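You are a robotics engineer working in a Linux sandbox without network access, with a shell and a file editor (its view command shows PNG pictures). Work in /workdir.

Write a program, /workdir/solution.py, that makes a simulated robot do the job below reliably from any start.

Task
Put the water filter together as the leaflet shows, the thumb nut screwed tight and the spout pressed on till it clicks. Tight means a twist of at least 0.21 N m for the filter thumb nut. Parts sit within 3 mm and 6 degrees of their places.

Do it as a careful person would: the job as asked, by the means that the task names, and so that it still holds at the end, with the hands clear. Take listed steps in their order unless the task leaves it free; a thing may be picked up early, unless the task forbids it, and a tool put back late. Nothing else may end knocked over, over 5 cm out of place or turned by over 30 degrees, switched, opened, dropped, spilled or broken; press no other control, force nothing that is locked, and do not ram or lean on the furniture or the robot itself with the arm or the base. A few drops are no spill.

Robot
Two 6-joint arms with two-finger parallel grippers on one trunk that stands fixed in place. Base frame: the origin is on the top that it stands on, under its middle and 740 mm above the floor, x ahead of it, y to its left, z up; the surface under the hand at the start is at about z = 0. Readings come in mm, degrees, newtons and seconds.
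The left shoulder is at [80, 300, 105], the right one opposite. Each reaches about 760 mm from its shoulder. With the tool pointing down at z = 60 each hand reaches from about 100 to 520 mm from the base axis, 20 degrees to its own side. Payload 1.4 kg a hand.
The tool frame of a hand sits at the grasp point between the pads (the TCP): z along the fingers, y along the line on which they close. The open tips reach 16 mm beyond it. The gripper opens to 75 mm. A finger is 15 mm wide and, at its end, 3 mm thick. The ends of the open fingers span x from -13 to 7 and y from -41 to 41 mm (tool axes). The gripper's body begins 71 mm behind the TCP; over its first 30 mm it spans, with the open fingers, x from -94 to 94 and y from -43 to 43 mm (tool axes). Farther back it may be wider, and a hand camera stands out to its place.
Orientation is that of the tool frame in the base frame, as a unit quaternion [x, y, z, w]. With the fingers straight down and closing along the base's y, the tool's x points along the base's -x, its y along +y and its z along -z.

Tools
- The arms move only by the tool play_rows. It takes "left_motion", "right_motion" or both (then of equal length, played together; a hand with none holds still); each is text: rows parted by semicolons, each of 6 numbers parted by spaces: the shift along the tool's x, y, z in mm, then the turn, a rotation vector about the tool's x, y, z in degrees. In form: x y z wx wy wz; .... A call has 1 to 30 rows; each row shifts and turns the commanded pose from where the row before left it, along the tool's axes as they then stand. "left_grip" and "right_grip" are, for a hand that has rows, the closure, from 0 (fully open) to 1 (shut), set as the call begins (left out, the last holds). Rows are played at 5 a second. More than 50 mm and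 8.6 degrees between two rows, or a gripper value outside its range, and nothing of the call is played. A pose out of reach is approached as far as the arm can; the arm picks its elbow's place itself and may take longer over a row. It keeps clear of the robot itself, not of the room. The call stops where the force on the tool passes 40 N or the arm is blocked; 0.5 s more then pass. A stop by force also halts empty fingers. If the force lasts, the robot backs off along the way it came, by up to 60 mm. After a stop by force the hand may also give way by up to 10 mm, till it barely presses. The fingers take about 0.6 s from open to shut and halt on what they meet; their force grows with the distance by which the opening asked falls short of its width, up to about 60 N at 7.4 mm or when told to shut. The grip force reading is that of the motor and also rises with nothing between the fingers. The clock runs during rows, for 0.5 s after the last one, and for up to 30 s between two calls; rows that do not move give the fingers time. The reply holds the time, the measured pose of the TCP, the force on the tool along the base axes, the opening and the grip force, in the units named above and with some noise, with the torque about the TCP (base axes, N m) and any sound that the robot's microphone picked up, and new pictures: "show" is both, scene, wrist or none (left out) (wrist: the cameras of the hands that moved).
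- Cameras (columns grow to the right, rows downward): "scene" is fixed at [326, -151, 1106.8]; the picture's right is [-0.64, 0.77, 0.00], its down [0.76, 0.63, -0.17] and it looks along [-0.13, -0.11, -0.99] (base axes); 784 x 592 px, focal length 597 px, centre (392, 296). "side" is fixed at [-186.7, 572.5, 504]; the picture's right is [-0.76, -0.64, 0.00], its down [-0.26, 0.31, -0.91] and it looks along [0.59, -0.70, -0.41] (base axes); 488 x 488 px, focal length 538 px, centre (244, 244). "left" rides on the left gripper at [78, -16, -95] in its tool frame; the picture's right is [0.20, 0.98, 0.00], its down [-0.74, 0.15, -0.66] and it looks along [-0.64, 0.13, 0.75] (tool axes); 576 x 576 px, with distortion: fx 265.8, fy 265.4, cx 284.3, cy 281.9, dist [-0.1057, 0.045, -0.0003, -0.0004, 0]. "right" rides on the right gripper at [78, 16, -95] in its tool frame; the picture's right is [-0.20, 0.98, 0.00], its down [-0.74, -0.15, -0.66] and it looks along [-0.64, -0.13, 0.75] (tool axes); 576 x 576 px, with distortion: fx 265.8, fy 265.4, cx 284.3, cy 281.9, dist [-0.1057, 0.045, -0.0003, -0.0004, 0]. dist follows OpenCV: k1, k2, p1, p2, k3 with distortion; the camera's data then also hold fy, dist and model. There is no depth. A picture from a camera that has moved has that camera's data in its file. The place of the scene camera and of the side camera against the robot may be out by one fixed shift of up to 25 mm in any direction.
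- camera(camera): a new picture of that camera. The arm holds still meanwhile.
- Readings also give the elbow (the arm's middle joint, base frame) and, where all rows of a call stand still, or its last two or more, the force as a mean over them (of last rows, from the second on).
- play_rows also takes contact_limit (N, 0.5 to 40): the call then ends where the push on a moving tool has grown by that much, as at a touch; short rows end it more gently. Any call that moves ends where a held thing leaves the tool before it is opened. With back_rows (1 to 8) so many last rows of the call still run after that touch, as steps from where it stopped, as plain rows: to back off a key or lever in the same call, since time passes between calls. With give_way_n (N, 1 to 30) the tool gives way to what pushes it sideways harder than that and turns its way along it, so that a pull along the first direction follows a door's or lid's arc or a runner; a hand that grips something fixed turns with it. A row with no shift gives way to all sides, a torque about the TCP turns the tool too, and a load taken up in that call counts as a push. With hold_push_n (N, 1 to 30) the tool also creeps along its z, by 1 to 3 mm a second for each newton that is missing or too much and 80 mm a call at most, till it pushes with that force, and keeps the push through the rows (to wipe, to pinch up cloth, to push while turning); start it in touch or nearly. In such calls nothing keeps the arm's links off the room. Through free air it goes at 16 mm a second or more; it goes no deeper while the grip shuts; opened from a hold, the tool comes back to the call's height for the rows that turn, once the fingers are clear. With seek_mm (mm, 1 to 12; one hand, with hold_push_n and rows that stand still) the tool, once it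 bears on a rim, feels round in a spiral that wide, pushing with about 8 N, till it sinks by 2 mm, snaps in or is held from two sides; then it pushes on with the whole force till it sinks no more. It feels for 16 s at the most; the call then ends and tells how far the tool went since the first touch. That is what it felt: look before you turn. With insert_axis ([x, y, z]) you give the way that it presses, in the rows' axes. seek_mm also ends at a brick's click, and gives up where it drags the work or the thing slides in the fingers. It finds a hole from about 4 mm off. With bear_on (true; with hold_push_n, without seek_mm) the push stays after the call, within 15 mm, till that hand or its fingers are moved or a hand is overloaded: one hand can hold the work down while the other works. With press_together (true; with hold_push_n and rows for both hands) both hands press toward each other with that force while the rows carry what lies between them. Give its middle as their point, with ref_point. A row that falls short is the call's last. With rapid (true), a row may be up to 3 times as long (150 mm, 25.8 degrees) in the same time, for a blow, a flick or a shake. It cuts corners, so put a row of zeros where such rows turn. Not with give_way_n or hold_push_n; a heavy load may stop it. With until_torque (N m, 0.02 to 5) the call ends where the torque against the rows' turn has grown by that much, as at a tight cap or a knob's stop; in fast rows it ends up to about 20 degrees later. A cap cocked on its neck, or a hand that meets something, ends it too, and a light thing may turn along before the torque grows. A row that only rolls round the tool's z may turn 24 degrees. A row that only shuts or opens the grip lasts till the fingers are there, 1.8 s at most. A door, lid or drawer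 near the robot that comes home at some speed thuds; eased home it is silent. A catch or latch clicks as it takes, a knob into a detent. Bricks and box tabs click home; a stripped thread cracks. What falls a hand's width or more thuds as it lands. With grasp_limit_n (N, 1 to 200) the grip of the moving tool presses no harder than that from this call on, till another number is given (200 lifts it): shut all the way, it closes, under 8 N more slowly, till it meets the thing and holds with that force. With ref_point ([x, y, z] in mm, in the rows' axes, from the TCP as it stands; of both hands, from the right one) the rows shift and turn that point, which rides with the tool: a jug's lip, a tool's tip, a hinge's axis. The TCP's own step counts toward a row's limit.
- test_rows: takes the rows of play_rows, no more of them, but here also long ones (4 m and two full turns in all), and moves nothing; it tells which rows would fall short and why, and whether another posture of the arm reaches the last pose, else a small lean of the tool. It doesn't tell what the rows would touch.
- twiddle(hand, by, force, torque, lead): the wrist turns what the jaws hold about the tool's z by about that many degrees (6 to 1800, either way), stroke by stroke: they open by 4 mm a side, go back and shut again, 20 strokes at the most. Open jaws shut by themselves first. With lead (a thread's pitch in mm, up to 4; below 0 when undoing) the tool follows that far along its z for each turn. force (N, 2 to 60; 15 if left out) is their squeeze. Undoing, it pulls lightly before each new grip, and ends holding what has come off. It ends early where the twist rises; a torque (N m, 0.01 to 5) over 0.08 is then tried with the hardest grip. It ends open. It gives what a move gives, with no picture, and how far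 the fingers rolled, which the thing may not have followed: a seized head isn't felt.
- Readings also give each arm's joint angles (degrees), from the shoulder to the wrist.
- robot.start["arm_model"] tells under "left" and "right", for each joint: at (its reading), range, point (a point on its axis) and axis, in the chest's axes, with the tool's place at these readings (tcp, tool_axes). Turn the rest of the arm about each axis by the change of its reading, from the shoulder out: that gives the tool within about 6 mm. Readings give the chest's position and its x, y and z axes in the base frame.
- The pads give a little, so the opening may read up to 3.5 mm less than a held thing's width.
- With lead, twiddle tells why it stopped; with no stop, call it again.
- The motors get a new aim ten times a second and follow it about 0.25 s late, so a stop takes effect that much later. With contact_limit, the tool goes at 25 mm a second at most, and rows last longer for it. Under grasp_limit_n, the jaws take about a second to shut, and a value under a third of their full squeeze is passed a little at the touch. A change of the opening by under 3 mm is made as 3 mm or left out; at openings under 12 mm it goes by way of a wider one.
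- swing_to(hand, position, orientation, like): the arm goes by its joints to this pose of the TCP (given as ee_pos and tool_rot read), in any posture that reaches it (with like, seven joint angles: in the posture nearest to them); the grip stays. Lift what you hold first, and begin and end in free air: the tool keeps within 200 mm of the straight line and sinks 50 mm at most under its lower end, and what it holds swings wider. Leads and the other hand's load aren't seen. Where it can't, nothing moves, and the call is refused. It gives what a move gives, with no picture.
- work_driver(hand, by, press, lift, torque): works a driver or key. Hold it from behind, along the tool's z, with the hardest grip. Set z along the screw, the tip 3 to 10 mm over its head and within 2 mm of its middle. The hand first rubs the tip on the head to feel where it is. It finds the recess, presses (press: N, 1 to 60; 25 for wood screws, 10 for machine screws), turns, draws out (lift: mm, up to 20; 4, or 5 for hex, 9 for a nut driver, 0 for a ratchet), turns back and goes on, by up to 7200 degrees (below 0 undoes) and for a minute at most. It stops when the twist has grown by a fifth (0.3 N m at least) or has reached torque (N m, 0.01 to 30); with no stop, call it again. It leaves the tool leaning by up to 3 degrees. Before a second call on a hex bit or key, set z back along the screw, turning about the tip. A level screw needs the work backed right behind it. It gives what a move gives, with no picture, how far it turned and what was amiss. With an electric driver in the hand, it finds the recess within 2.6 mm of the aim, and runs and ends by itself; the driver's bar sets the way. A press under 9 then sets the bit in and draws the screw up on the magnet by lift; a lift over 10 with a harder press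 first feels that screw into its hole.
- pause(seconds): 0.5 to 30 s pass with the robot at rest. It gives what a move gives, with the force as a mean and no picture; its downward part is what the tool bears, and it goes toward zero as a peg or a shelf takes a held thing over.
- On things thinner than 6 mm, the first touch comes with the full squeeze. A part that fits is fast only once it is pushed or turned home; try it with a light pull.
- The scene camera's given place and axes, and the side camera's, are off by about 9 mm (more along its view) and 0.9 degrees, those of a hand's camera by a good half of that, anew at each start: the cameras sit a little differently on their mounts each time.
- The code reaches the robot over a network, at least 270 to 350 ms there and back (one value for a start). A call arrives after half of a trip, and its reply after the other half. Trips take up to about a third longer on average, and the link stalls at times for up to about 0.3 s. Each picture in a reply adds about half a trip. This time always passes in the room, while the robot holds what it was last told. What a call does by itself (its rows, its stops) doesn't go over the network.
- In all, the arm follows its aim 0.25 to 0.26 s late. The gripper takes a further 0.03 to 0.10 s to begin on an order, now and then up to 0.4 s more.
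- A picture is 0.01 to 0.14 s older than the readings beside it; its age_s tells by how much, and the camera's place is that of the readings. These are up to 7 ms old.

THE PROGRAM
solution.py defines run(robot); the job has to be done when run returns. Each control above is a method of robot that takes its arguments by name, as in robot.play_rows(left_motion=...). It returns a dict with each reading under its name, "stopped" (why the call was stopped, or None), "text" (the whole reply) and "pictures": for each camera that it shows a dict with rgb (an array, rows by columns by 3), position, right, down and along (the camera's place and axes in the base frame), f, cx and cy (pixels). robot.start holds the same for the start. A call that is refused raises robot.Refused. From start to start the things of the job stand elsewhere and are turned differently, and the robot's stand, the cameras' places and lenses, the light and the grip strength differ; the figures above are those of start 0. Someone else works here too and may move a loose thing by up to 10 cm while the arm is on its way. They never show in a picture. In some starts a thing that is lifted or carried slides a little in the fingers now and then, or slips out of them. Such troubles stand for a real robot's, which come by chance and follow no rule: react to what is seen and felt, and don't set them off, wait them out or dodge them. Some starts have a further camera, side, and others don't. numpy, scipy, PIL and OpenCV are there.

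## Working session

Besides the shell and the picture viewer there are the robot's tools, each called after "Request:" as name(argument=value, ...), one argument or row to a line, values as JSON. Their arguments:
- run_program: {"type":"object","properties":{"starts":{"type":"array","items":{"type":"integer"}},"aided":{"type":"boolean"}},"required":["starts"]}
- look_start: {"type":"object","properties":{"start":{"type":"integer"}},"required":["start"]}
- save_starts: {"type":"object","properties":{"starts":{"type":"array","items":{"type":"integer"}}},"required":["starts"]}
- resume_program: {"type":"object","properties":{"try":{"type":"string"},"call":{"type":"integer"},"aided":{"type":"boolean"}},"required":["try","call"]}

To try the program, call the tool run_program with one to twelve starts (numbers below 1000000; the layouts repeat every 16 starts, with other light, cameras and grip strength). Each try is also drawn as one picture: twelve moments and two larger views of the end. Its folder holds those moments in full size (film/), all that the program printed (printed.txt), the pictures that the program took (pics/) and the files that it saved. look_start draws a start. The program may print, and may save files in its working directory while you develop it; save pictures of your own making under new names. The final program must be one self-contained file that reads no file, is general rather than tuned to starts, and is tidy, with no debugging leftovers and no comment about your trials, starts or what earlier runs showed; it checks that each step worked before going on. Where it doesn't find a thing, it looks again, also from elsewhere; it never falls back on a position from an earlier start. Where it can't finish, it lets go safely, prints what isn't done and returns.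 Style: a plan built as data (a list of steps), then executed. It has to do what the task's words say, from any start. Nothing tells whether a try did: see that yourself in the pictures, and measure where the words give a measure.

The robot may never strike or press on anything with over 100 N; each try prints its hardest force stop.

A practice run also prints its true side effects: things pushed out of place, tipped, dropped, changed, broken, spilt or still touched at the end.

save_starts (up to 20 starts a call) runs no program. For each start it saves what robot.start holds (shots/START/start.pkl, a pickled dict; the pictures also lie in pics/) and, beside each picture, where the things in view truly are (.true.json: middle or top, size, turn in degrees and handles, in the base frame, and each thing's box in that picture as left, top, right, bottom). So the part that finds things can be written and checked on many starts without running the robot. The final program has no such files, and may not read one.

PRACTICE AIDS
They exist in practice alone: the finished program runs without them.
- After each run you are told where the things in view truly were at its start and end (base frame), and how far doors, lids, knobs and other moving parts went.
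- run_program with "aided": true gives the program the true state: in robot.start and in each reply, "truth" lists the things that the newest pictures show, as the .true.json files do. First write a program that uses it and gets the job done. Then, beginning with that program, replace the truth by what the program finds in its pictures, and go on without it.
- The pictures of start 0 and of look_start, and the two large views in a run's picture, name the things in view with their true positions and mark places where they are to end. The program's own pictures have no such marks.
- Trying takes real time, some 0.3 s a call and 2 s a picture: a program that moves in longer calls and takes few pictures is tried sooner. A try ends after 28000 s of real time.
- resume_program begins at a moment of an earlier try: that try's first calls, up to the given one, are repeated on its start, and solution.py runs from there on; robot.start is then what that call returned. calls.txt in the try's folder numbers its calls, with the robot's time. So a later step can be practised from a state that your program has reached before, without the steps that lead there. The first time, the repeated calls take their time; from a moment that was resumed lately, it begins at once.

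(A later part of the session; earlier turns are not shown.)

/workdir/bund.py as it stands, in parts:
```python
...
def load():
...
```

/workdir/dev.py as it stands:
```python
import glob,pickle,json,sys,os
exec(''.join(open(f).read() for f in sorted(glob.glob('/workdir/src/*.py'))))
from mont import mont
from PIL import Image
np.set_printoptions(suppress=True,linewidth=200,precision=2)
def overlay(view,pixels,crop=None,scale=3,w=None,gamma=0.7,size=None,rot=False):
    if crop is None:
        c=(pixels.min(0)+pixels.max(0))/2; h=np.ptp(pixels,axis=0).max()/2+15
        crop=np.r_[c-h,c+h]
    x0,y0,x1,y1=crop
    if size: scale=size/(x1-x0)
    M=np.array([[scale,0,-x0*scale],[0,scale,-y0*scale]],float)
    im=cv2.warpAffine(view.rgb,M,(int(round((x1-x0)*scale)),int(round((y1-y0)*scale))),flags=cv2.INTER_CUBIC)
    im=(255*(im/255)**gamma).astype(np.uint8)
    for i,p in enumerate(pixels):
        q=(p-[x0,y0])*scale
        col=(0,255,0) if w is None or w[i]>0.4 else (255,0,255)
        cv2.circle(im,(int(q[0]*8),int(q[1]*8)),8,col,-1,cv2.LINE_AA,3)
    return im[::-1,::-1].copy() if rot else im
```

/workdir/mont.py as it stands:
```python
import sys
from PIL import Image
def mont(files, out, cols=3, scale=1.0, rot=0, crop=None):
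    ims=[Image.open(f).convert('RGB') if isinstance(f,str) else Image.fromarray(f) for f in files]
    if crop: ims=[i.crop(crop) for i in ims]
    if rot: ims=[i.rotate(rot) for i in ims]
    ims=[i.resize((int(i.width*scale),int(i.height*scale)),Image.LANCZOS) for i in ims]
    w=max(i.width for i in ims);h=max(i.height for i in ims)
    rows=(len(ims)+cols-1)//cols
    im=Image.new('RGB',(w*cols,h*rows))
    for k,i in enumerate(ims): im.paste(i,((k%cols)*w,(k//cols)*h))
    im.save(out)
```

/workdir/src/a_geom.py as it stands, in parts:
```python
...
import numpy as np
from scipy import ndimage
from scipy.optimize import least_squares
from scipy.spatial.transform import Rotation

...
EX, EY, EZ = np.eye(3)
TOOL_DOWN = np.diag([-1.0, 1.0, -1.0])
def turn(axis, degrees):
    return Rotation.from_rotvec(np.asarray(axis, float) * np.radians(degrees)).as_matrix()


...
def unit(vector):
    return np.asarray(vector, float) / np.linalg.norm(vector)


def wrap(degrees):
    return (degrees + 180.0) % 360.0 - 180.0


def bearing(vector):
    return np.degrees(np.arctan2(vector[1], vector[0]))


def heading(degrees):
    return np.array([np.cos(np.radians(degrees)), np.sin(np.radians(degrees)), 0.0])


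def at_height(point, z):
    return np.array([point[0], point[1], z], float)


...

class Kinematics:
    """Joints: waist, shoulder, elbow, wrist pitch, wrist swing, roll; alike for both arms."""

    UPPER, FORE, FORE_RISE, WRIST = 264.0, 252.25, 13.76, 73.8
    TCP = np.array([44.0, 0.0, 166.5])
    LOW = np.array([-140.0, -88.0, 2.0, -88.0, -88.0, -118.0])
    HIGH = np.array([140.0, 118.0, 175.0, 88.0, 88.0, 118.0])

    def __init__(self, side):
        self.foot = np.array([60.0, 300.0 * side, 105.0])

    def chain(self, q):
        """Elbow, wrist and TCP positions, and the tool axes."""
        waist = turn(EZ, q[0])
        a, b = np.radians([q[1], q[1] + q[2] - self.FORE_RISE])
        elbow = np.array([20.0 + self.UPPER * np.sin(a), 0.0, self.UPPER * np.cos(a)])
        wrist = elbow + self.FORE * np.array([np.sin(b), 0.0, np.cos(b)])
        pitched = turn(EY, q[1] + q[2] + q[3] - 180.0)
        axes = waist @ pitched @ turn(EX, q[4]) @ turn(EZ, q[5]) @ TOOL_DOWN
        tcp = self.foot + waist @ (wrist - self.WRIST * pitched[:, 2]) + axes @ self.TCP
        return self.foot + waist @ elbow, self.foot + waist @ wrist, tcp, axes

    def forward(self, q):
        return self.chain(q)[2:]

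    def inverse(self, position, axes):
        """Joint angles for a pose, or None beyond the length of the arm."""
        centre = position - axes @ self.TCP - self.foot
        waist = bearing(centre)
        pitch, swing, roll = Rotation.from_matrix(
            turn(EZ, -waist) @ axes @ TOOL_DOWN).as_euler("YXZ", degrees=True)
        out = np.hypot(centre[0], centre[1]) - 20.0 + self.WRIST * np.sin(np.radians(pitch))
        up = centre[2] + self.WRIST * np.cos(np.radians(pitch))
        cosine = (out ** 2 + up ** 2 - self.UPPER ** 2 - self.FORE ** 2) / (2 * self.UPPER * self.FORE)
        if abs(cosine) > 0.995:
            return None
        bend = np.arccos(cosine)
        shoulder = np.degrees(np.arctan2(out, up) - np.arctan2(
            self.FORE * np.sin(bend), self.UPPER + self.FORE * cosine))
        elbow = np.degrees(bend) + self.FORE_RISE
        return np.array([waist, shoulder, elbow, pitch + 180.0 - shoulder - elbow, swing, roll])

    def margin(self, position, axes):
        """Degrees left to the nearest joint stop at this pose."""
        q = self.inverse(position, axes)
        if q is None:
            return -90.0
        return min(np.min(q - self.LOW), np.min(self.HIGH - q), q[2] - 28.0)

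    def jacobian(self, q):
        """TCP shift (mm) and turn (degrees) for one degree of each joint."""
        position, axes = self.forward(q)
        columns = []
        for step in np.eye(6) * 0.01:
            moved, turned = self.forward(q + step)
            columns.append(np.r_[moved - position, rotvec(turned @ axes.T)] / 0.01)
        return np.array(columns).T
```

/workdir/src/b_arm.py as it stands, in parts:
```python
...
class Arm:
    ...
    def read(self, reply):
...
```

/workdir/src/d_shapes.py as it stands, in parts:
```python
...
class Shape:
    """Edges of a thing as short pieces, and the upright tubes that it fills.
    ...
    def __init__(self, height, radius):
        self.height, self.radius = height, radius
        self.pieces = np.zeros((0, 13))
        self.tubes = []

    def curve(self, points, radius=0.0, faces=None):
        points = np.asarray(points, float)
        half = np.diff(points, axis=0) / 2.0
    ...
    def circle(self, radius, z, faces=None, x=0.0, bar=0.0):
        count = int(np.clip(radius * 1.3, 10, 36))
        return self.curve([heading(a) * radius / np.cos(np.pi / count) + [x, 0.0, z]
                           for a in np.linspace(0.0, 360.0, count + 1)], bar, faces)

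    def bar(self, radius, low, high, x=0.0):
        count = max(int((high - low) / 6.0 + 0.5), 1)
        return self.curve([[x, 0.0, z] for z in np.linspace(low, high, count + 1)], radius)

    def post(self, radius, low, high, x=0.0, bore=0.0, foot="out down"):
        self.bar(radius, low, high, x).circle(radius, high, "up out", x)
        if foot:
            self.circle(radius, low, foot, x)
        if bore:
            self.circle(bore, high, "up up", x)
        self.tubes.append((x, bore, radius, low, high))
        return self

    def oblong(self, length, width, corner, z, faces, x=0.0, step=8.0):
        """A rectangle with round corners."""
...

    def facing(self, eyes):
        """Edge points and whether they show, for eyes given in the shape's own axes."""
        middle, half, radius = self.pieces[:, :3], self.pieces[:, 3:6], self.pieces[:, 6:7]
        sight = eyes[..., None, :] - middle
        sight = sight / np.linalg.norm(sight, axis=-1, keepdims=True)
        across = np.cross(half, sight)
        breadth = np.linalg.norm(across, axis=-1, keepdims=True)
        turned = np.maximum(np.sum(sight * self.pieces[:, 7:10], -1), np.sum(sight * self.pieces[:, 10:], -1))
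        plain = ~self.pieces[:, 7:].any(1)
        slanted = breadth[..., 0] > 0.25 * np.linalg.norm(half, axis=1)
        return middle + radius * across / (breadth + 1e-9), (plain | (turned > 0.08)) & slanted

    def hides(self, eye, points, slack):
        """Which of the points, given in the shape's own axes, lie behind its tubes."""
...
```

```bash
cd /workdir && mkdir -p old && cp -r src old/src_v0 && python3 - <<'EOF'
import re
geom=open('src/a_geom.py').read()
view=open('src/c_view.py').read()
pose=view[view.index('class Pose:'):view.index('class View:')]
geom=geom[:geom.index('class Kinematics:')]+pose
geom+='''class Kinematics:
    """Joints: waist, shoulder, elbow, wrist pitch, wrist swing, roll; measured from the arm's foot."""

    UPPER, FORE, FORE_RISE, WRIST = 264.0, 252.25, 13.76, 73.8
    TCP = np.array([44.0, 0.0, 166.5])
    LOW = np.array([-140.0, -88.0, 2.0, -88.0, -88.0, -118.0])
    HIGH = np.array([140.0, 118.0, 175.0, 88.0, 88.0, 118.0])

    @classmethod
    def chain(cls, q):
        """Elbow and wrist positions, and the pose of the tool."""
        waist = turn(EZ, q[0])
        a, b = np.radians([q[1], q[1] + q[2] - cls.FORE_RISE])
        elbow = np.array([20.0 + cls.UPPER * np.sin(a), 0.0, cls.UPPER * np.cos(a)])
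        wrist = elbow + cls.FORE * np.array([np.sin(b), 0.0, np.cos(b)])
        pitched = turn(EY, q[1] + q[2] + q[3] - 180.0)
        axes = waist @ pitched @ turn(EX, q[4]) @ turn(EZ, q[5]) @ TOOL_DOWN
        return waist @ elbow, waist @ wrist, Pose(axes, waist @ (wrist - cls.WRIST * pitched[:, 2]) + axes @ cls.TCP)

    @classmethod
    def forward(cls, q):
        return cls.chain(q)[2]

    @classmethod
    def inverse(cls, pose):
        """Joint angles for a pose; beyond the length of the arm the elbow comes out straight."""
        centre = pose(-cls.TCP)
        waist = bearing(centre)
        m = turn(EZ, -waist) @ pose.axes @ TOOL_DOWN
        pitch, swing, roll = np.arctan2(m[0, 2], m[2, 2]), -np.arcsin(m[1, 2]), np.arctan2(m[1, 0], m[1, 1])
        out = np.hypot(centre[0], centre[1]) - 20.0 + cls.WRIST * np.sin(pitch)
        up = centre[2] + cls.WRIST * np.cos(pitch)
        bend = np.arccos(np.clip((out ** 2 + up ** 2 - cls.UPPER ** 2 - cls.FORE ** 2) / (2 * cls.UPPER * cls.FORE), -1, 1))
        shoulder = np.arctan2(out, up) - np.arctan2(cls.FORE * np.sin(bend), cls.UPPER + cls.FORE * np.cos(bend))
        elbow = bend + np.radians(cls.FORE_RISE)
        return np.r_[waist, np.degrees([shoulder, elbow, pitch + np.pi - shoulder - elbow, swing, roll])]

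    @classmethod
    def margin(cls, q):
        """Degrees left to the nearest joint stop or to a stretched elbow."""
        return min(np.min(q - cls.LOW), np.min(cls.HIGH - q), q[2] - 30.0)

    @classmethod
    def linkage(cls, q):
        """A point on each joint's axis, the axes, and the pose of the tool."""
        elbow, wrist, tool = cls.chain(q)
        centre = tool(-cls.TCP)
        level = heading(q[0] + 90.0)
        points = np.array([[0.0, 0.0, 0.0], 20.0 * heading(q[0]), elbow, wrist, centre, centre])
        return points, np.array([EZ, level, level, level, np.cross(level, unit(wrist - centre)), -tool.axes[:, 2]]), tool

    @classmethod
    def loads(cls, q):
        """The levers (dm) by which like weights at the elbow, wrist and hand turn each joint."""
        points, axes, tool = cls.linkage(q)
        weights = [(points[2], 2), (points[3], 3), (tool([-40.0, 0.0, -110.0]), 6)]
        return sum((axes[:, 1] * (at[0] - points[:, 0]) - axes[:, 0] * (at[1] - points[:, 1])) * (np.arange(6) < borne)
                   for at, borne in weights) / 100.0


'''
geom=geom.replace('''    return Rotation.from_rotvec(np.asarray(axis, float) * np.radians(degrees)).as_matrix()
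''','''    return cv2.Rodrigues(np.asarray(axis, float) * np.radians(degrees))[0]
''').replace("from scipy import ndimage\nfrom scipy.optimize import least_squares\n","from scipy.linalg import block_diag\n")
open('src/a_geom.py','w').write(geom)
EOF
rm src/b_arm.py src/c_view.py
cat > src/b_belief.py <<'EOF'
# ---------------------------------------------------------------- what is known, and how well

class Belief:
    """The joint covariance of everything that the pictures refine: arms, cameras and things."""

    def __init__(self):
        self.members = []
        self.cover = np.zeros((0, 0))

    def join(self, member, spread):
        member.slots = len(self.cover) + np.arange(len(spread))
        self.members.append(member)
        self.cover = block_diag(self.cover, np.diag(np.square(spread)))

    def shift(self, step):
        for member in self.members:
            member.shift(step[member.slots])

    def loosen(self, slots, spread, keep=1.0):
        self.cover[slots] *= keep
        self.cover[:, slots] *= keep
        self.cover[slots, slots] += np.square(spread)


def levered(jacobian, lever):
    """The Jacobian of a point that rides on a frame, `lever` away from its origin."""
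    return np.vstack([jacobian[:3] + np.radians(np.cross(jacobian[3:].T, lever).T), jacobian[3:]])


class Frame:
    """An uncertain placement, in the room or riding on a parent."""

    def __init__(self, belief, local, spread, parent=None):
        self.belief, self.local, self.parent = belief, local, parent
        belief.join(self, spread)

    @property
    def pose(self):
        return self.parent.pose * self.local if self.parent else self.local

    def shift(self, step):
        self.local = self.local.nudged(step)

    def put(self, pose, spread, parent=None):
        self.local, self.parent = parent.pose.inverse() * pose if parent else pose, parent
        self.belief.loosen(self.slots, spread, keep=0.0)

    def loosen(self, spread):
        self.belief.loosen(self.slots, spread)

    def jacobian(self):
        """Shift and turn of the frame, in the room's axes, for each entry of the belief."""
        result, axes = np.zeros((6, len(self.belief.cover))), np.eye(3)
        if self.parent:
            axes = self.parent.pose.axes
            result = levered(self.parent.jacobian(), axes @ self.local.origin)
        result[:, self.slots] = block_diag(axes, axes)
        return result


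EOF
cat > src/c_view.py <<'EOF'
# ---------------------------------------------------------------- pictures

def told_pose(picture):
    u, _, v = np.linalg.svd(np.array([picture["right"], picture["down"], picture["along"]], float).T)
    return Pose(u @ v, picture["position"])


def sample(image, pixels):
    """Values of an image at an array of (column, row) pairs with two leading axes."""
    return cv2.remap(image, pixels.astype(np.float32), None, cv2.INTER_LINEAR, borderMode=cv2.BORDER_REPLICATE)


def ramp(value, low, high):
    return np.clip((value - low) / (high - low), 0.0, 1.0)


class View:
    """A picture with its lens, prepared for measuring edges and colours."""

    def __init__(self, picture, camera):
        self.rgb, self.camera = np.asarray(picture["rgb"]), camera
        self.focal = np.array([picture["f"], picture.get("fy", picture["f"])], float)
        self.centre = np.array([picture["cx"], picture["cy"]], float) - 0.5
        self.radial = np.array(picture.get("dist", [0.0, 0.0])[:2], float)
        self.smooth = cv2.GaussianBlur(self.rgb.astype(np.float32), (0, 0), 0.7)
        mix = np.array([[0.3, 0.5, 0.2], [0.8, -0.8, 0.0], [0.35, 0.35, -0.7]], np.float32)
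        self.tones = cv2.transform(np.sqrt(self.smooth + 8.0) * 16.0, mix)
        self.open = np.pad(np.ones(np.array(self.rgb.shape[:2]) - 8, np.float32), 4)
        self.maps = {}

    def project(self, points):
        """Pixels of points given in the camera's axes."""
        flat = points[..., :2] / np.maximum(points[..., 2:], 1.0)
        r2 = np.minimum(flat[..., :1] ** 2 + flat[..., 1:] ** 2, 4.0)
        return flat * (1 + self.radial[0] * r2 + self.radial[1] * r2 ** 2) * self.focal + self.centre

    def trace(self, points, halves):
        """Pixels, half lengths (as vectors) and normals of edge pieces given in the camera's axes."""
        pixels = self.project(points)
        along = (self.project(points + 0.1 * halves) - pixels) * 10.0
        return pixels, along, along[..., ::-1] * [1.0, -1.0] / (np.linalg.norm(along, axis=-1, keepdims=True) + 1e-9)

    def block(self, points):
        """Leave out of all measuring what lies behind the hull of these points (camera's axes)."""
        hull = cv2.convexHull(np.clip(self.project(points), -3000, 3000).astype(np.int32))
        cv2.fillConvexPoly(self.open, hull, 0.0)
        cv2.polylines(self.open, [hull], True, 0.0, 6)

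    def nearest_edges(self, pixels, along, normals, spread):
        """For each piece, the offset of the likeliest edge along its normal and a weight for it."""
        reach = np.ceil(2.5 * spread + 2.0)
        offsets = np.arange(-reach, reach + 0.01, 0.5)
        line = pixels[:, None] + offsets[:, None] * normals[:, None]
        profile = sum(sample(self.tones, line + k * along[:, None]) for k in np.linspace(-0.8, 0.8, 5)) / 5.0
        strength = np.linalg.norm(profile[:, 2:] - profile[:, :-2], axis=-1)
        before, here, after = strength[:, :-2], strength[:, 1:-1], strength[:, 2:]
        peak = (here > before) & (here >= after)
        place = offsets[2:-2] + 0.25 * (before - after) / np.minimum(before - 2 * here + after, -1e-6) * peak
        odds = peak * here ** 2 / (here ** 2 + 4.0 ** 2) * (1 + here / 30.0) * np.exp(-0.5 * (place / spread) ** 2)
        pick = np.arange(len(pixels)), np.argmax(odds, 1)
        return place[pick], odds[pick] / (odds.sum(1) + 0.15)

    def edge_support(self, pixels, normals, blur):
        """Up to 1 for each piece: how clearly an edge with that normal runs through it."""
        if "edges" not in self.maps:
            smooth = cv2.GaussianBlur(self.tones, (0, 0), 0.5)
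            dx, dy = (cv2.Sobel(smooth, cv2.CV_32F, *d, scale=0.125) for d in ((1, 0), (0, 1)))
            xx, yy, xy = np.sum(dx * dx, -1), np.sum(dy * dy, -1), np.sum(dx * dy, -1)
            self.maps["edges"] = np.dstack([xx - yy, 2 * xy]) * (self.open / (xx + yy + 3.5 ** 2))[..., None]
        if blur not in self.maps:
            self.maps[blur] = cv2.GaussianBlur(self.maps["edges"], (0, 0), blur) * np.hypot(1.0, blur / 2.0)
        field = sample(self.maps[blur], pixels)
        nx, ny = normals[..., 0], normals[..., 1]
        return np.clip(field[..., 0] * (nx * nx - ny * ny) + field[..., 1] * 2 * nx * ny, -0.1, 1.0)

    def colours(self):
        """For each colour name, a map of how well the pixels answer to it."""
        if "colours" not in self.maps:
            pixels = self.smooth[::6, ::6].reshape(-1, 3)
            light = pixels.mean(1)
            plain = (np.ptp(pixels, axis=1) < 0.25 * light) & (light > np.median(light))
            grey = np.median(pixels[plain], axis=0) if plain.any() else np.full(3, 170.0)
            hue, rich, value = cv2.split(cv2.cvtColor((self.smooth + 5.0) / grey.astype(np.float32), cv2.COLOR_RGB2HSV))
            dull = ramp(rich, 0.6, 0.4)
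            self.maps["colours"] = {
                "red": ramp(np.abs(wrap(hue)), 22, 12) * ramp(rich, 0.25, 0.45),
                "orange": ramp(np.abs(hue - 30), 20, 13) * ramp(rich, 0.3, 0.5),
                "blue": ramp(np.abs(hue - 218), 30, 18) * ramp(rich, 0.3, 0.5),
                "white": ramp(value, 0.8, 1.1) * ramp(rich, 0.3, 0.2),
                "black": ramp(value, 0.55, 0.3) * dull,
                "slate": ramp(value, 0.9, 0.7) * ramp(value, 0.1, 0.2) * dull * ramp(np.abs(hue - 205), 70, 45)}
        return self.maps["colours"]


EOF
python3 - <<'EOF'
s=open('/workdir/src/d_shapes.py').read()
s=s.replace('''        self.tubes = []
''','''        self.tubes = []
        self.hull = []
        self.coats = []
''')
s=s.replace('''    def post(self, radius, low, high, x=0.0, bore=0.0, foot="out down"):''','''    def post(self, radius, low, high, x=0.0, bore=0.0, foot="out down"):''')
s=s.replace('''    def facing(self''','''    def paint(self, colour, radii, z, x=0.0, count=8):
        """Points on circles at which the thing has this colour."""
        self.coats.append((colour, np.array([heading(a + 20.0 * r) * r + [x, 0.0, z] for r in radii
                                             for a in np.arange(count) * 360.0 / count])))
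        return self

    def bulk(self, radius, low, high, x=0.0):
        """Room that the hand has to keep out of, though it hides nothing."""
        self.hull.append((x, 0.0, radius, low, high))
        return self

    def facing(self''')
s=s.replace('''    def facing(self, eyes):
        """Edge points and whether they show, for eyes given in the shape's own axes."""''','''    def facing(self, eye):
        """Edge points and whether they show, for an eye given in the shape's own axes."""''').replace("sight = eyes[..., None, :] - middle","sight = eye - middle")
s+='''def cartridge(colour):
    return Shape(30.0, 22.0).post(22.0, 0.0, 30.0, bore=6.1).paint(colour, (11, 17), 30.0)


def base_shape():
    shape = Shape(164.0, 70.0).oblong(150.0, 100.0, 26.0, 20.8, "up out", 19.8).oblong(147.0, 97.5, 26.0, 0.0, "out out", 19.8)
    shape.post(34.6, 21.5, 32.2, bore=30.5, foot="out out").post(5.8, 28.0, 134.0, foot=None).post(3.7, 134.0, 164.0, foot=None)
    shape.post(3.2, 27.0, 39.0, NIPPLE, foot=None).circle(9.6, 26.2, "up up", NIPPLE)
    return shape.paint("white", (41,), 22.0).paint("white", (17,), 22.0, NIPPLE).bulk(55.0, 0.0, 22.0).bulk(55.0, 0.0, 22.0, 42.0)


def spout_shape():
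    shape = Shape(120.0, 14.0).post(8.7, 0.0, 24.0).bar(3.8, 28.0, 96.0).bar(3.8, 80.0, 96.0, 40.5)
    shape.curve([[20.25 - 20.25 * np.cos(a), 0.0, 96.0 + 20.25 * np.sin(a)] for a in np.linspace(0, np.pi, 11)], 3.8)
    return shape.bulk(4.0, 24.0, 108.0).bulk(4.0, 78.0, 108.0, 40.5).bulk(4.0, 108.0, 118.0, 11.0).bulk(4.0, 108.0, 118.0, 29.0)


def finger_shape(gap, side):
    """The outlines of both fingers as the hand's own camera sees them."""
    lines = [(-1, (-4.3, 0.4, 17.9), (-55.6, -2.6, -39.0), 20), (-1, (4.9, -7.3, -9.3), (4.8, -3.1, 13.9), 6),
             (-1, (5.1, -25.1, -53.2), (5.2, -8.7, -14.4), 16), (-1, (4.8, -25.4, -60.4), (4.9, -25.3, -54.4), 4),
             (1, (-49.7, 2.1, -33.4), (-7.6, -0.5, 13.1), 18), (1, (-4.5, 0.0, 15.5), (3.4, 0.1, 15.8), 3),
             (1, (5.2, 2.9, 13.5), (5.3, 6.9, -9.8), 8), (1, (5.6, 8.3, -14.7), (5.6, 22.1, -47.4), 14),
             (1, (4.6, 23.6, -50.1), (4.3, 23.9, -62.7), 6)]
    shape = Shape(0.0, 0.0)
    for finger, start, end, count in lines:
        shape.curve((np.linspace(start, end, count + 1) + [0.0, finger * gap / 2, 0.0]) * [1, side, 1])
    return shape


def hand_blocks(gap):
    """The hand as a few convex blocks, in the tool's axes."""
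    tip = np.array([[-5, 0, 17], [5, 0, 17], [5, 3.5, 17], [-5, 3.5, 17], [6, 9, -12], [-60, 0, -42], [6, 0, -72]])
    root = np.array([[6, 9, -12], [6, 26, -53], [6, 27, -72], [-60, 0, -42], [-60, 25, -72], [-75, 0, -72], [6, 0, -72]])
    body = np.array([[x, y, z] for x in (-94, 0) for y in (-60, -30, 0, 30, 60) for z in (-62, -110)], float)
    return [(block + [0, gap / 2, 0]) * [1, finger, 1] for block in (tip, root) for finger in (-1, 1)] + [body]


NIPPLE = 72.0
TRAY_FLOOR, RIBS = 6.0, 13.0
SHAPES = {
    "tray": Shape(18.0, 110.0).oblong(225.0, 265.8, 13.0, 17.6, "in in", step=14.0)
    .oblong(223.5, 264.0, 13.0, 0.0, "out out", step=14.0).paint("slate", (35, 70, 100), TRAY_FLOOR, count=12),
    "base": base_shape(),
    "ring": Shape(4.0, 28.0).circle(26.0, 2.0, bar=2.4).paint("red", (26,), 3.0, count=16).bulk(28.0, 0.0, 4.0),
    "disc": Shape(7.0, 22.0).post(22.1, 0.0, 7.0, bore=6.2).circle(19.4, 7.0, "up up").paint("blue", (8, 20), 7.0),
    "carbon cartridge": cartridge("black"),
    "resin cartridge": cartridge("orange"),
    "mineral cartridge": cartridge("white"),
    "sleeve": Shape(116.0, 28.0).bar(28.0, 0.0, 116.0).circle(28.0, 116.0).circle(28.0, 0.0, "out out").bulk(28.0, 0.0, 116.0),
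    "lid": Shape(16.0, 29.5).post(29.6, 7.2, 16.0, bore=4.1).paint("white", (12, 25), 16.0),
    "nut": Shape(20.0, 16.0).post(15.6, 4.3, 18.2).paint("black", (7, 12), 18.0),
    "spout": spout_shape(),
}


'''
open('/workdir/src/d_shapes.py','w').write(s)
EOF
cat > src/e_sight.py <<'EOF'
# ---------------------------------------------------------------- fitting shapes to pictures

def lying(shift, yaw=0.0):
    """The uncertainty of a thing that rests on a level surface."""
    return np.array([shift, shift, 0.1, 0.03, 0.03, yaw])


class Thing(Frame):
    def __init__(self, belief, kind, pose, spread, parent=None, shape=None):
        super().__init__(belief, pose, spread, parent)
        self.kind, self.shape = kind, shape or SHAPES[kind]
        self.match = self.shown = 0.0


class Outline:
    """The edge pieces of one thing that show in a view, and how they move with the belief."""

    def __init__(self, view, thing, others, masked=True):
        eye, pose = view.camera.pose, thing.pose
        points, facing = thing.shape.facing(pose.inverse()(eye.origin))
        points = pose(points)
        seen = eye.inverse()(points)
        free = facing & (seen[:, 2] > 15.0)
        if masked:
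            free &= sample(view.open, view.project(seen)[None])[0] > 0.99
        for other in others:
            if free.any() and other.shape.tubes:
                back = other.pose.inverse()
                slack = -0.7 if other is thing or thing.parent is other or thing.parent is other.parent is not None else 2.0
                free[free] = ~other.shape.hides(back(eye.origin), back(points[free]), slack)
        self.thing, self.count, self.share = thing, free.sum(), free.sum() / max(facing.sum(), 1)
        if self.count:
            halves = thing.shape.pieces[free, 3:6] @ pose.axes.T @ eye.axes
            self.pixels, self.along, self.normals = view.trace(seen[free], halves)
            slopes = np.stack([view.project(seen[free] + 0.01 * axis) - self.pixels for axis in eye.axes], -1) * 100.0
            lever = (points[free] - pose.origin)[:, None]
            relative = thing.jacobian() - levered(view.camera.jacobian(), pose.origin - eye.origin)
            self.motion = np.concatenate([slopes, np.radians(np.cross(lever, slopes))], -1) @ relative


def outlines(view, things, masked=True):
    found = [Outline(view, thing, things, masked) for thing in things]
    return [outline for outline in found if outline.count >= 6]


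def rough_step(belief, view, lines, random):
    """A draw from the belief that lays the outlines onto the picture's edges, by sampling."""
    values, vectors = np.linalg.eigh(belief.cover)
    root = vectors * np.sqrt(np.maximum(values, 0.0))
    picks = [random.permutation(line.count)[:int(7 * np.sqrt(line.count))] for line in lines]
    pixels, normals, motion = (np.concatenate([getattr(line, name)[pick] for line, pick in zip(lines, picks)])
                               for name in ("pixels", "normals", "motion"))
    _, sizes, ways = np.linalg.svd(np.einsum("ka,kan->kn", normals, motion) @ root / np.sqrt(len(pixels)), False)
    sizes, ways = sizes[sizes > 0.35][:12], ways[sizes > 0.35][:12]
    if not len(sizes) or np.linalg.norm(sizes) < 1.0:
        return np.zeros(len(root))
    motion = (motion @ (root @ ways.T)).reshape(-1, len(sizes))
    best, width = np.zeros((1, len(sizes))), np.full(len(sizes), 1.3)
    for blur in [b for b in (8.0, 5.0, 5.0, 3.0, 3.0, 2.0, 2.0) if b < np.linalg.norm(sizes)] + [1.3, 1.0, 0.7]:
        draws = np.vstack([best, best[random.integers(len(best), size=2000)] + random.normal(size=(2000, len(sizes))) * width])
        moved = pixels + (draws @ motion.T).reshape(len(draws), -1, 2)
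        score = view.edge_support(moved, normals, blur).mean(1) - 0.002 * np.sum(draws ** 2, 1)
        best, width = draws[np.argsort(-score)[:25]], np.minimum(0.5, 0.4 * blur / sizes)
    return root @ ways.T @ best[0]


def absorb(belief, view, things, random, masked=True):
    """Update the belief with a picture, and note for each thing how well it was found in it."""
    for thing in things:
        thing.match = thing.shown = 0.0
    total = np.zeros(len(belief.cover))
    lines = outlines(view, things, masked)
    if lines:
        total = rough_step(belief, view, lines, random)
        belief.shift(total)
    cover = belief.cover
    for spread in (2.0, 1.3, 0.9, 0.8):
        rows, offsets, weights = [], [], []
        for line in outlines(view, things, masked):
            offset, weight = view.nearest_edges(line.pixels, line.along, line.normals, spread)
            line.thing.match = np.mean((np.abs(offset) < 1.2 * spread) * ramp(weight, 0.2, 0.6))
            line.thing.shown = line.share
            rows.append(np.einsum("ka,kan->kn", line.normals, line.motion))
            offsets.append(offset)
            weights.append(weight * (0.02 + ramp(line.thing.match, 0.25, 0.6)) / (0.5 ** 2 * (1.0 + line.count / 25.0)))
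        if not rows:
            break
        rows, offsets, weights = np.vstack(rows), np.concatenate(offsets), np.concatenate(weights)
        step = np.zeros(len(total))
        for _ in range(3):
            weighted = rows.T * (weights / (1.0 + ((offsets - rows @ step) / (0.7 * spread)) ** 2))
            cover = np.linalg.solve(np.eye(len(total)) + belief.cover @ weighted @ rows, belief.cover)
            step = cover @ (weighted @ (offsets + rows @ total)) - total
        belief.shift(step)
        total = total + step
    belief.cover = (cover + cover.T) / 2.0


def likeness(view, shape, axes, origins, blur, most):
    """How well a view shows the shape at each of some places that lie close together."""
    eye = view.camera.pose
    back = eye.inverse()
    points, facing = shape.facing(axes.T @ (eye.origin - origins.mean(0)))
    pick = np.flatnonzero(facing)
    pick = pick[np.linspace(0, len(pick) - 1, min(most, len(pick))).astype(int)]
    pixels, _, normals = view.trace(back(origins[:, None] + points[pick] @ axes.T), shape.pieces[pick, 3:6] @ axes.T @ eye.axes)
    free = sample(view.open, pixels)
    score = (view.edge_support(pixels, normals, blur) * free).sum(1) / np.maximum(free.sum(1), 0.75 * len(pick))
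    for colour, spots in shape.coats:
        coat = sample(view.colours()[colour], view.project(back(origins[:, None] + spots @ axes.T))).mean(1)
        score = score * (0.25 + 0.75 * ramp(coat, 0.05, 0.65)) ** (1.0 / len(shape.coats))
    return score


def sightings(view, kind, low, high, z, allowed=None):
    """The best places (score, pose) for an upright thing between two corners, best first."""
    shape, eye = SHAPES[kind], view.camera.pose
    turns = {"tray": np.arange(0.0, 180.0, 7.5), "base": np.arange(0.0, 360.0, 15.0),
             "spout": np.arange(0.0, 360.0, 30.0)}.get(kind, np.zeros(1))
    step = float(np.clip(shape.radius / 6.0, 3.0, 12.0))
    tile = np.mgrid[:16, :16, :1].reshape(3, -1).T * step
    seeds = []
    for corner in np.mgrid[low[0]:high[0]:16 * step, low[1]:high[1]:16 * step].reshape(2, -1).T:
        origins = tile + at_height(corner, z)
        origins = origins[np.all(origins[:, :2] < high[:2], 1) & (allowed(origins) if allowed else True)]
        depth = eye.inverse()(origins)[:, 2]
        if len(origins) and depth.min() > 40.0:
            blur = float(2.0 ** np.round(np.log2(max(0.4 * step * view.focal[0] / depth.mean(), 0.7))))
            for yaw in turns:
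                score = likeness(view, shape, turn(EZ, yaw), origins, blur, 48)
                seeds += [(score[k], origins[k], yaw, blur) for k in np.argsort(-score)[:3]]
    seeds.sort(key=lambda seed: -seed[0])
    tried, found = [], []
    for _, origin, yaw, blur in seeds:
        if len(found) < 8 and all(np.linalg.norm(origin - o) > 2.5 * step or abs(wrap(yaw - y)) > 35.0 for o, y in tried):
            tried.append((origin, yaw))
            for share in (0.5, 0.2, 0.08):
                origins = origin + (np.mgrid[-2:3, -2:3, :1].reshape(3, -1).T * share * step)
                yaws = yaw + (np.arange(-2, 3) * share * turns[1] if len(turns) > 1 else turns)
                sharp = max(blur * share, 0.5) if share > 0.1 else 0.5
                scores = np.array([likeness(view, shape, turn(EZ, y), origins, sharp, 160) for y in yaws])
                i, k = np.unravel_index(np.argmax(scores), scores.shape)
                origin, yaw = origins[k], yaws[i]
            found.append((scores.max(), Pose(turn(EZ, yaw), origin)))
    return sorted(found, key=lambda pair: -pair[0])


EOF
cat > t2.py <<'EOF'
from dev import *
import time
KIND={'filter base':'base','seal ring':'ring','strainer disc':'disc','filter sleeve':'sleeve','filter lid':'lid','filter thumb nut':'nut','filter spout':'spout','cartridge tray':'tray','housing tray':'tray'}
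def truth_pose(t):
    R=turn(EZ,t['yaw']);o=at_height(t['centre'],t['foot_top_z'][0])
    if t['name']=='filter base': o=o-R@[19.8,0,0]
    if t['name']=='filter spout': o=o-R@[17.7,0,0]
    return Pose(R,o)
if __name__=='__main__':
  for s in eval(sys.argv[1]):
    st=pickle.load(open(f'shots/{s}/start.pkl','rb'));pic=st['pictures']['scene']
    T=[(KIND.get(t['name'],t['name']),truth_pose(t)) for t in json.load(open(f'shots/{s}/pics/000_scene.true.json'))['things'] if 'foot_top_z' in t]
    B=Belief();cam=Frame(B,told_pose(pic),[12,12,18,.7,.7,.7]);v=View(pic,cam)
    out=[];t0=time.time();trays=[]
    for kind,z in (('tray',0),('base',0),('ring',13),('disc',13),('resin cartridge',6),('lid',6),('mineral cartridge',6),('carbon cartridge',6),('nut',6),('sleeve',6),('spout',6)):
        al=None if z==0 else (lambda o:np.any([np.all(np.abs(p.inverse()(o)[:,:2])<[105,125],1) for p in trays],0))
        f=sightings(v,kind,np.array([90,-750]),np.array([500,650]),z,al)
        if kind=='tray':
            trays=[f[0][1]]+[p for _,p in f if np.linalg.norm(p.origin-f[0][1].origin)>200][:1]
        tp=[p for k,p in T if k==kind]
        ok=[any(np.linalg.norm(p.origin-q.origin)<(45 if kind in('tray','base') else 38) and (kind not in('base','spout') or abs(wrap(bearing(p.axes[:,0])-bearing(q.axes[:,0])))<25) for q in tp) for _,p in f]
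        g=[min([sc for (sc,p),o in zip(f,ok) if o and np.linalg.norm(p.origin-q.origin)<45 and sc>=max(s2 for s2,p2 in f if np.linalg.norm(p2.origin-q.origin)<45)] or [0]) for q in tp]
        out.append('%s %2d/%2d'%(kind[:4],100*min(g or [0]),100*max([sc for (sc,_),o in zip(f,ok) if not o] or [0])))
    print('%2d'%s,' '.join(out),'%.0fs'%(time.time()-t0))
EOF
python3 t2.py "range(0,32,1)"
```

```text
 0 tray 74/65 base 85/55 ring 93/35 disc 62/ 0 resi 93/22 lid 96/58 mine 91/34 carb 65/43 nut 74/38 slee 62/74 spou 57/57 4s
 1 tray 77/28 base 76/52 ring 96/22 disc 65/21 resi 92/22 lid 97/40 mine 88/37 carb 85/45 nut 75/46 slee 46/61 spou  0/61 4s
 2 tray 73/42 base 78/55 ring 96/28 disc 50/21 resi 91/22 lid 97/41 mine 88/37 carb 84/46 nut 78/46 slee 50/59 spou  0/62 4s
 3 tray  0/47 base 84/51 ring  0/21 disc 79/19 resi 94/23 lid  0/48 mine 95/25 carb 79/23 nut  0/54 slee  0/51 spou  0/50 3s
 4 tray 77/53 base 68/51 ring 95/19 disc 70/21 resi 92/22 lid 96/40 mine 90/38 carb 85/43 nut 73/48 slee 44/52 spou  0/67 4s
 5 tray 85/50 base 84/49 ring 92/22 disc 70/19 resi 94/23 lid 96/49 mine 94/38 carb 69/47 nut 67/55 slee 56/58 spou  0/59 4s
 6 tray 65/38 base 80/55 ring 91/55 disc 59/22 resi 92/23 lid 96/56 mine 93/36 carb 71/35 nut 71/45 slee 58/80 spou  0/54 3s
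 7 tray 57/54 base 75/46 ring 91/26 disc 84/18 resi 88/23 lid 46/48 mine 94/33 carb 79/39 nut 75/58 slee  0/55 spou  0/58 4s
 8 tray 77/48 base 76/53 ring 96/19 disc 68/21 resi 91/22 lid 97/44 mine 88/35 carb 76/44 nut 69/41 slee 57/66 spou  0/54 4s
 9 tray 72/42 base 77/53 ring 95/33 disc 45/21 resi 90/22 lid 96/49 mine 90/33 carb 77/47 nut 74/42 slee 59/90 spou  0/67 3s
10 tray 73/ 0 base 84/51 ring 92/44 disc  0/21 resi 89/22 lid 96/58 mine 91/34 carb 72/45 nut 64/41 slee 67/84 spou  0/50 3s
11 tray 76/67 base 39/21 ring 91/19 disc 45/20 resi 95/19 lid 93/19 mine 38/38 carb 57/47 nut 73/47 slee 53/53 spou  0/46 4s
12 tray 64/41 base 69/47 ring 94/29 disc 57/21 resi 90/22 lid 96/40 mine 88/34 carb 72/49 nut 74/43 slee 51/67 spou  0/60 4s
13 tray 67/49 base  0/25 ring 89/18 disc 43/20 resi 96/21 lid 88/19 mine 46/46 carb 58/43 nut 77/42 slee 47/51 spou  0/55 3s
14 tray 73/52 base 61/39 ring 91/22 disc 64/ 0 resi 93/22 lid 95/42 mine 91/38 carb 64/45 nut 75/43 slee 48/51 spou  0/46 4s
15 tray  0/50 base 71/46 ring 93/20 disc 67/21 resi 92/22 lid 97/58 mine 91/28 carb 78/24 nut  0/51 slee 69/99 spou  0/73 3s
16 tray 62/56 base 71/44 ring 93/38 disc 71/24 resi 95/23 lid 94/49 mine 92/35 carb 81/48 nut 80/45 slee 61/52 spou  0/49 4s
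17 tray 80/50 base 79/55 ring 96/21 disc 60/21 resi 93/22 lid 97/48 mine 89/32 carb 81/46 nut 79/45 slee 56/74 spou 47/61 3s
18 tray 86/ 0 base 82/50 ring 92/21 disc 62/19 resi 95/23 lid 95/48 mine 93/38 carb 75/44 nut 68/50 slee 54/58 spou  0/54 4s
19 tray  0/45 base 85/51 ring 58/15 disc 75/18 resi 84/23 lid 70/44 mine 95/33 carb 73/30 nut 47/50 slee  0/46 spou  0/54 4s
20 tray 86/76 base 67/47 ring 92/24 disc 85/20 resi 94/23 lid 97/53 mine 93/37 carb 73/43 nut 71/49 slee 50/64 spou  0/55 4s
21 tray 85/ 0 base 84/52 ring 94/34 disc 67/20 resi 92/23 lid 97/52 mine 93/37 carb 63/46 nut 76/43 slee 56/76 spou  0/61 4s
22 tray 72/57 base 86/54 ring 94/33 disc 61/21 resi 94/29 lid 96/52 mine 94/35 carb 71/46 nut 74/44 slee 54/73 spou  0/63 4s
23 tray 64/51 base 57/52 ring 94/21 disc 62/21 resi 91/22 lid 97/47 mine 88/33 carb 83/37 nut 68/48 slee 51/80 spou  0/62 3s
24 tray 72/67 base 83/56 ring 88/43 disc 57/22 resi 91/22 lid 96/59 mine 90/38 carb 57/36 nut 70/41 slee 59/82 spou  0/58 3s
25 tray  0/93 base 85/52 ring  0/94 disc  0/72 resi 17/92 lid  0/97 mine  0/92 carb 36/70 nut  0/74 slee  0/72 spou  0/54 3s
26 tray 77/35 base 74/44 ring 96/39 disc 47/18 resi 92/23 lid 98/45 mine 92/37 carb 72/39 nut 82/37 slee 45/68 spou  0/65 3s
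27 tray 74/71 base 41/27 ring 90/20 disc 44/20 resi 96/36 lid 94/61 mine 93/41 carb 75/57 nut 71/53 slee  0/51 spou  0/55 3s
28 tray 90/59 base 77/52 ring 93/39 disc 57/20 resi 88/22 lid 97/53 mine 89/29 carb 72/39 nut 77/42 slee 60/93 spou  0/58 3s
29 tray 77/72 base 80/53 ring  0/91 disc 50/22 resi 95/22 lid  0/96 mine 39/38 carb 66/55 nut  0/67 slee  0/60 spou  0/60 3s
30 tray  0/87 base 71/46 ring  0/90 disc 40/50 resi  0/84 lid  0/95 mine  0/89 carb 24/69 nut  0/74 slee  0/98 spou 61/61 3s
31 tray 46/48 base 76/51 ring 93/16 disc 67/28 resi 59/22 lid 97/53 mine 90/37 carb 78/29 nut 45/43 slee 57/81 spou  0/66 4s
```

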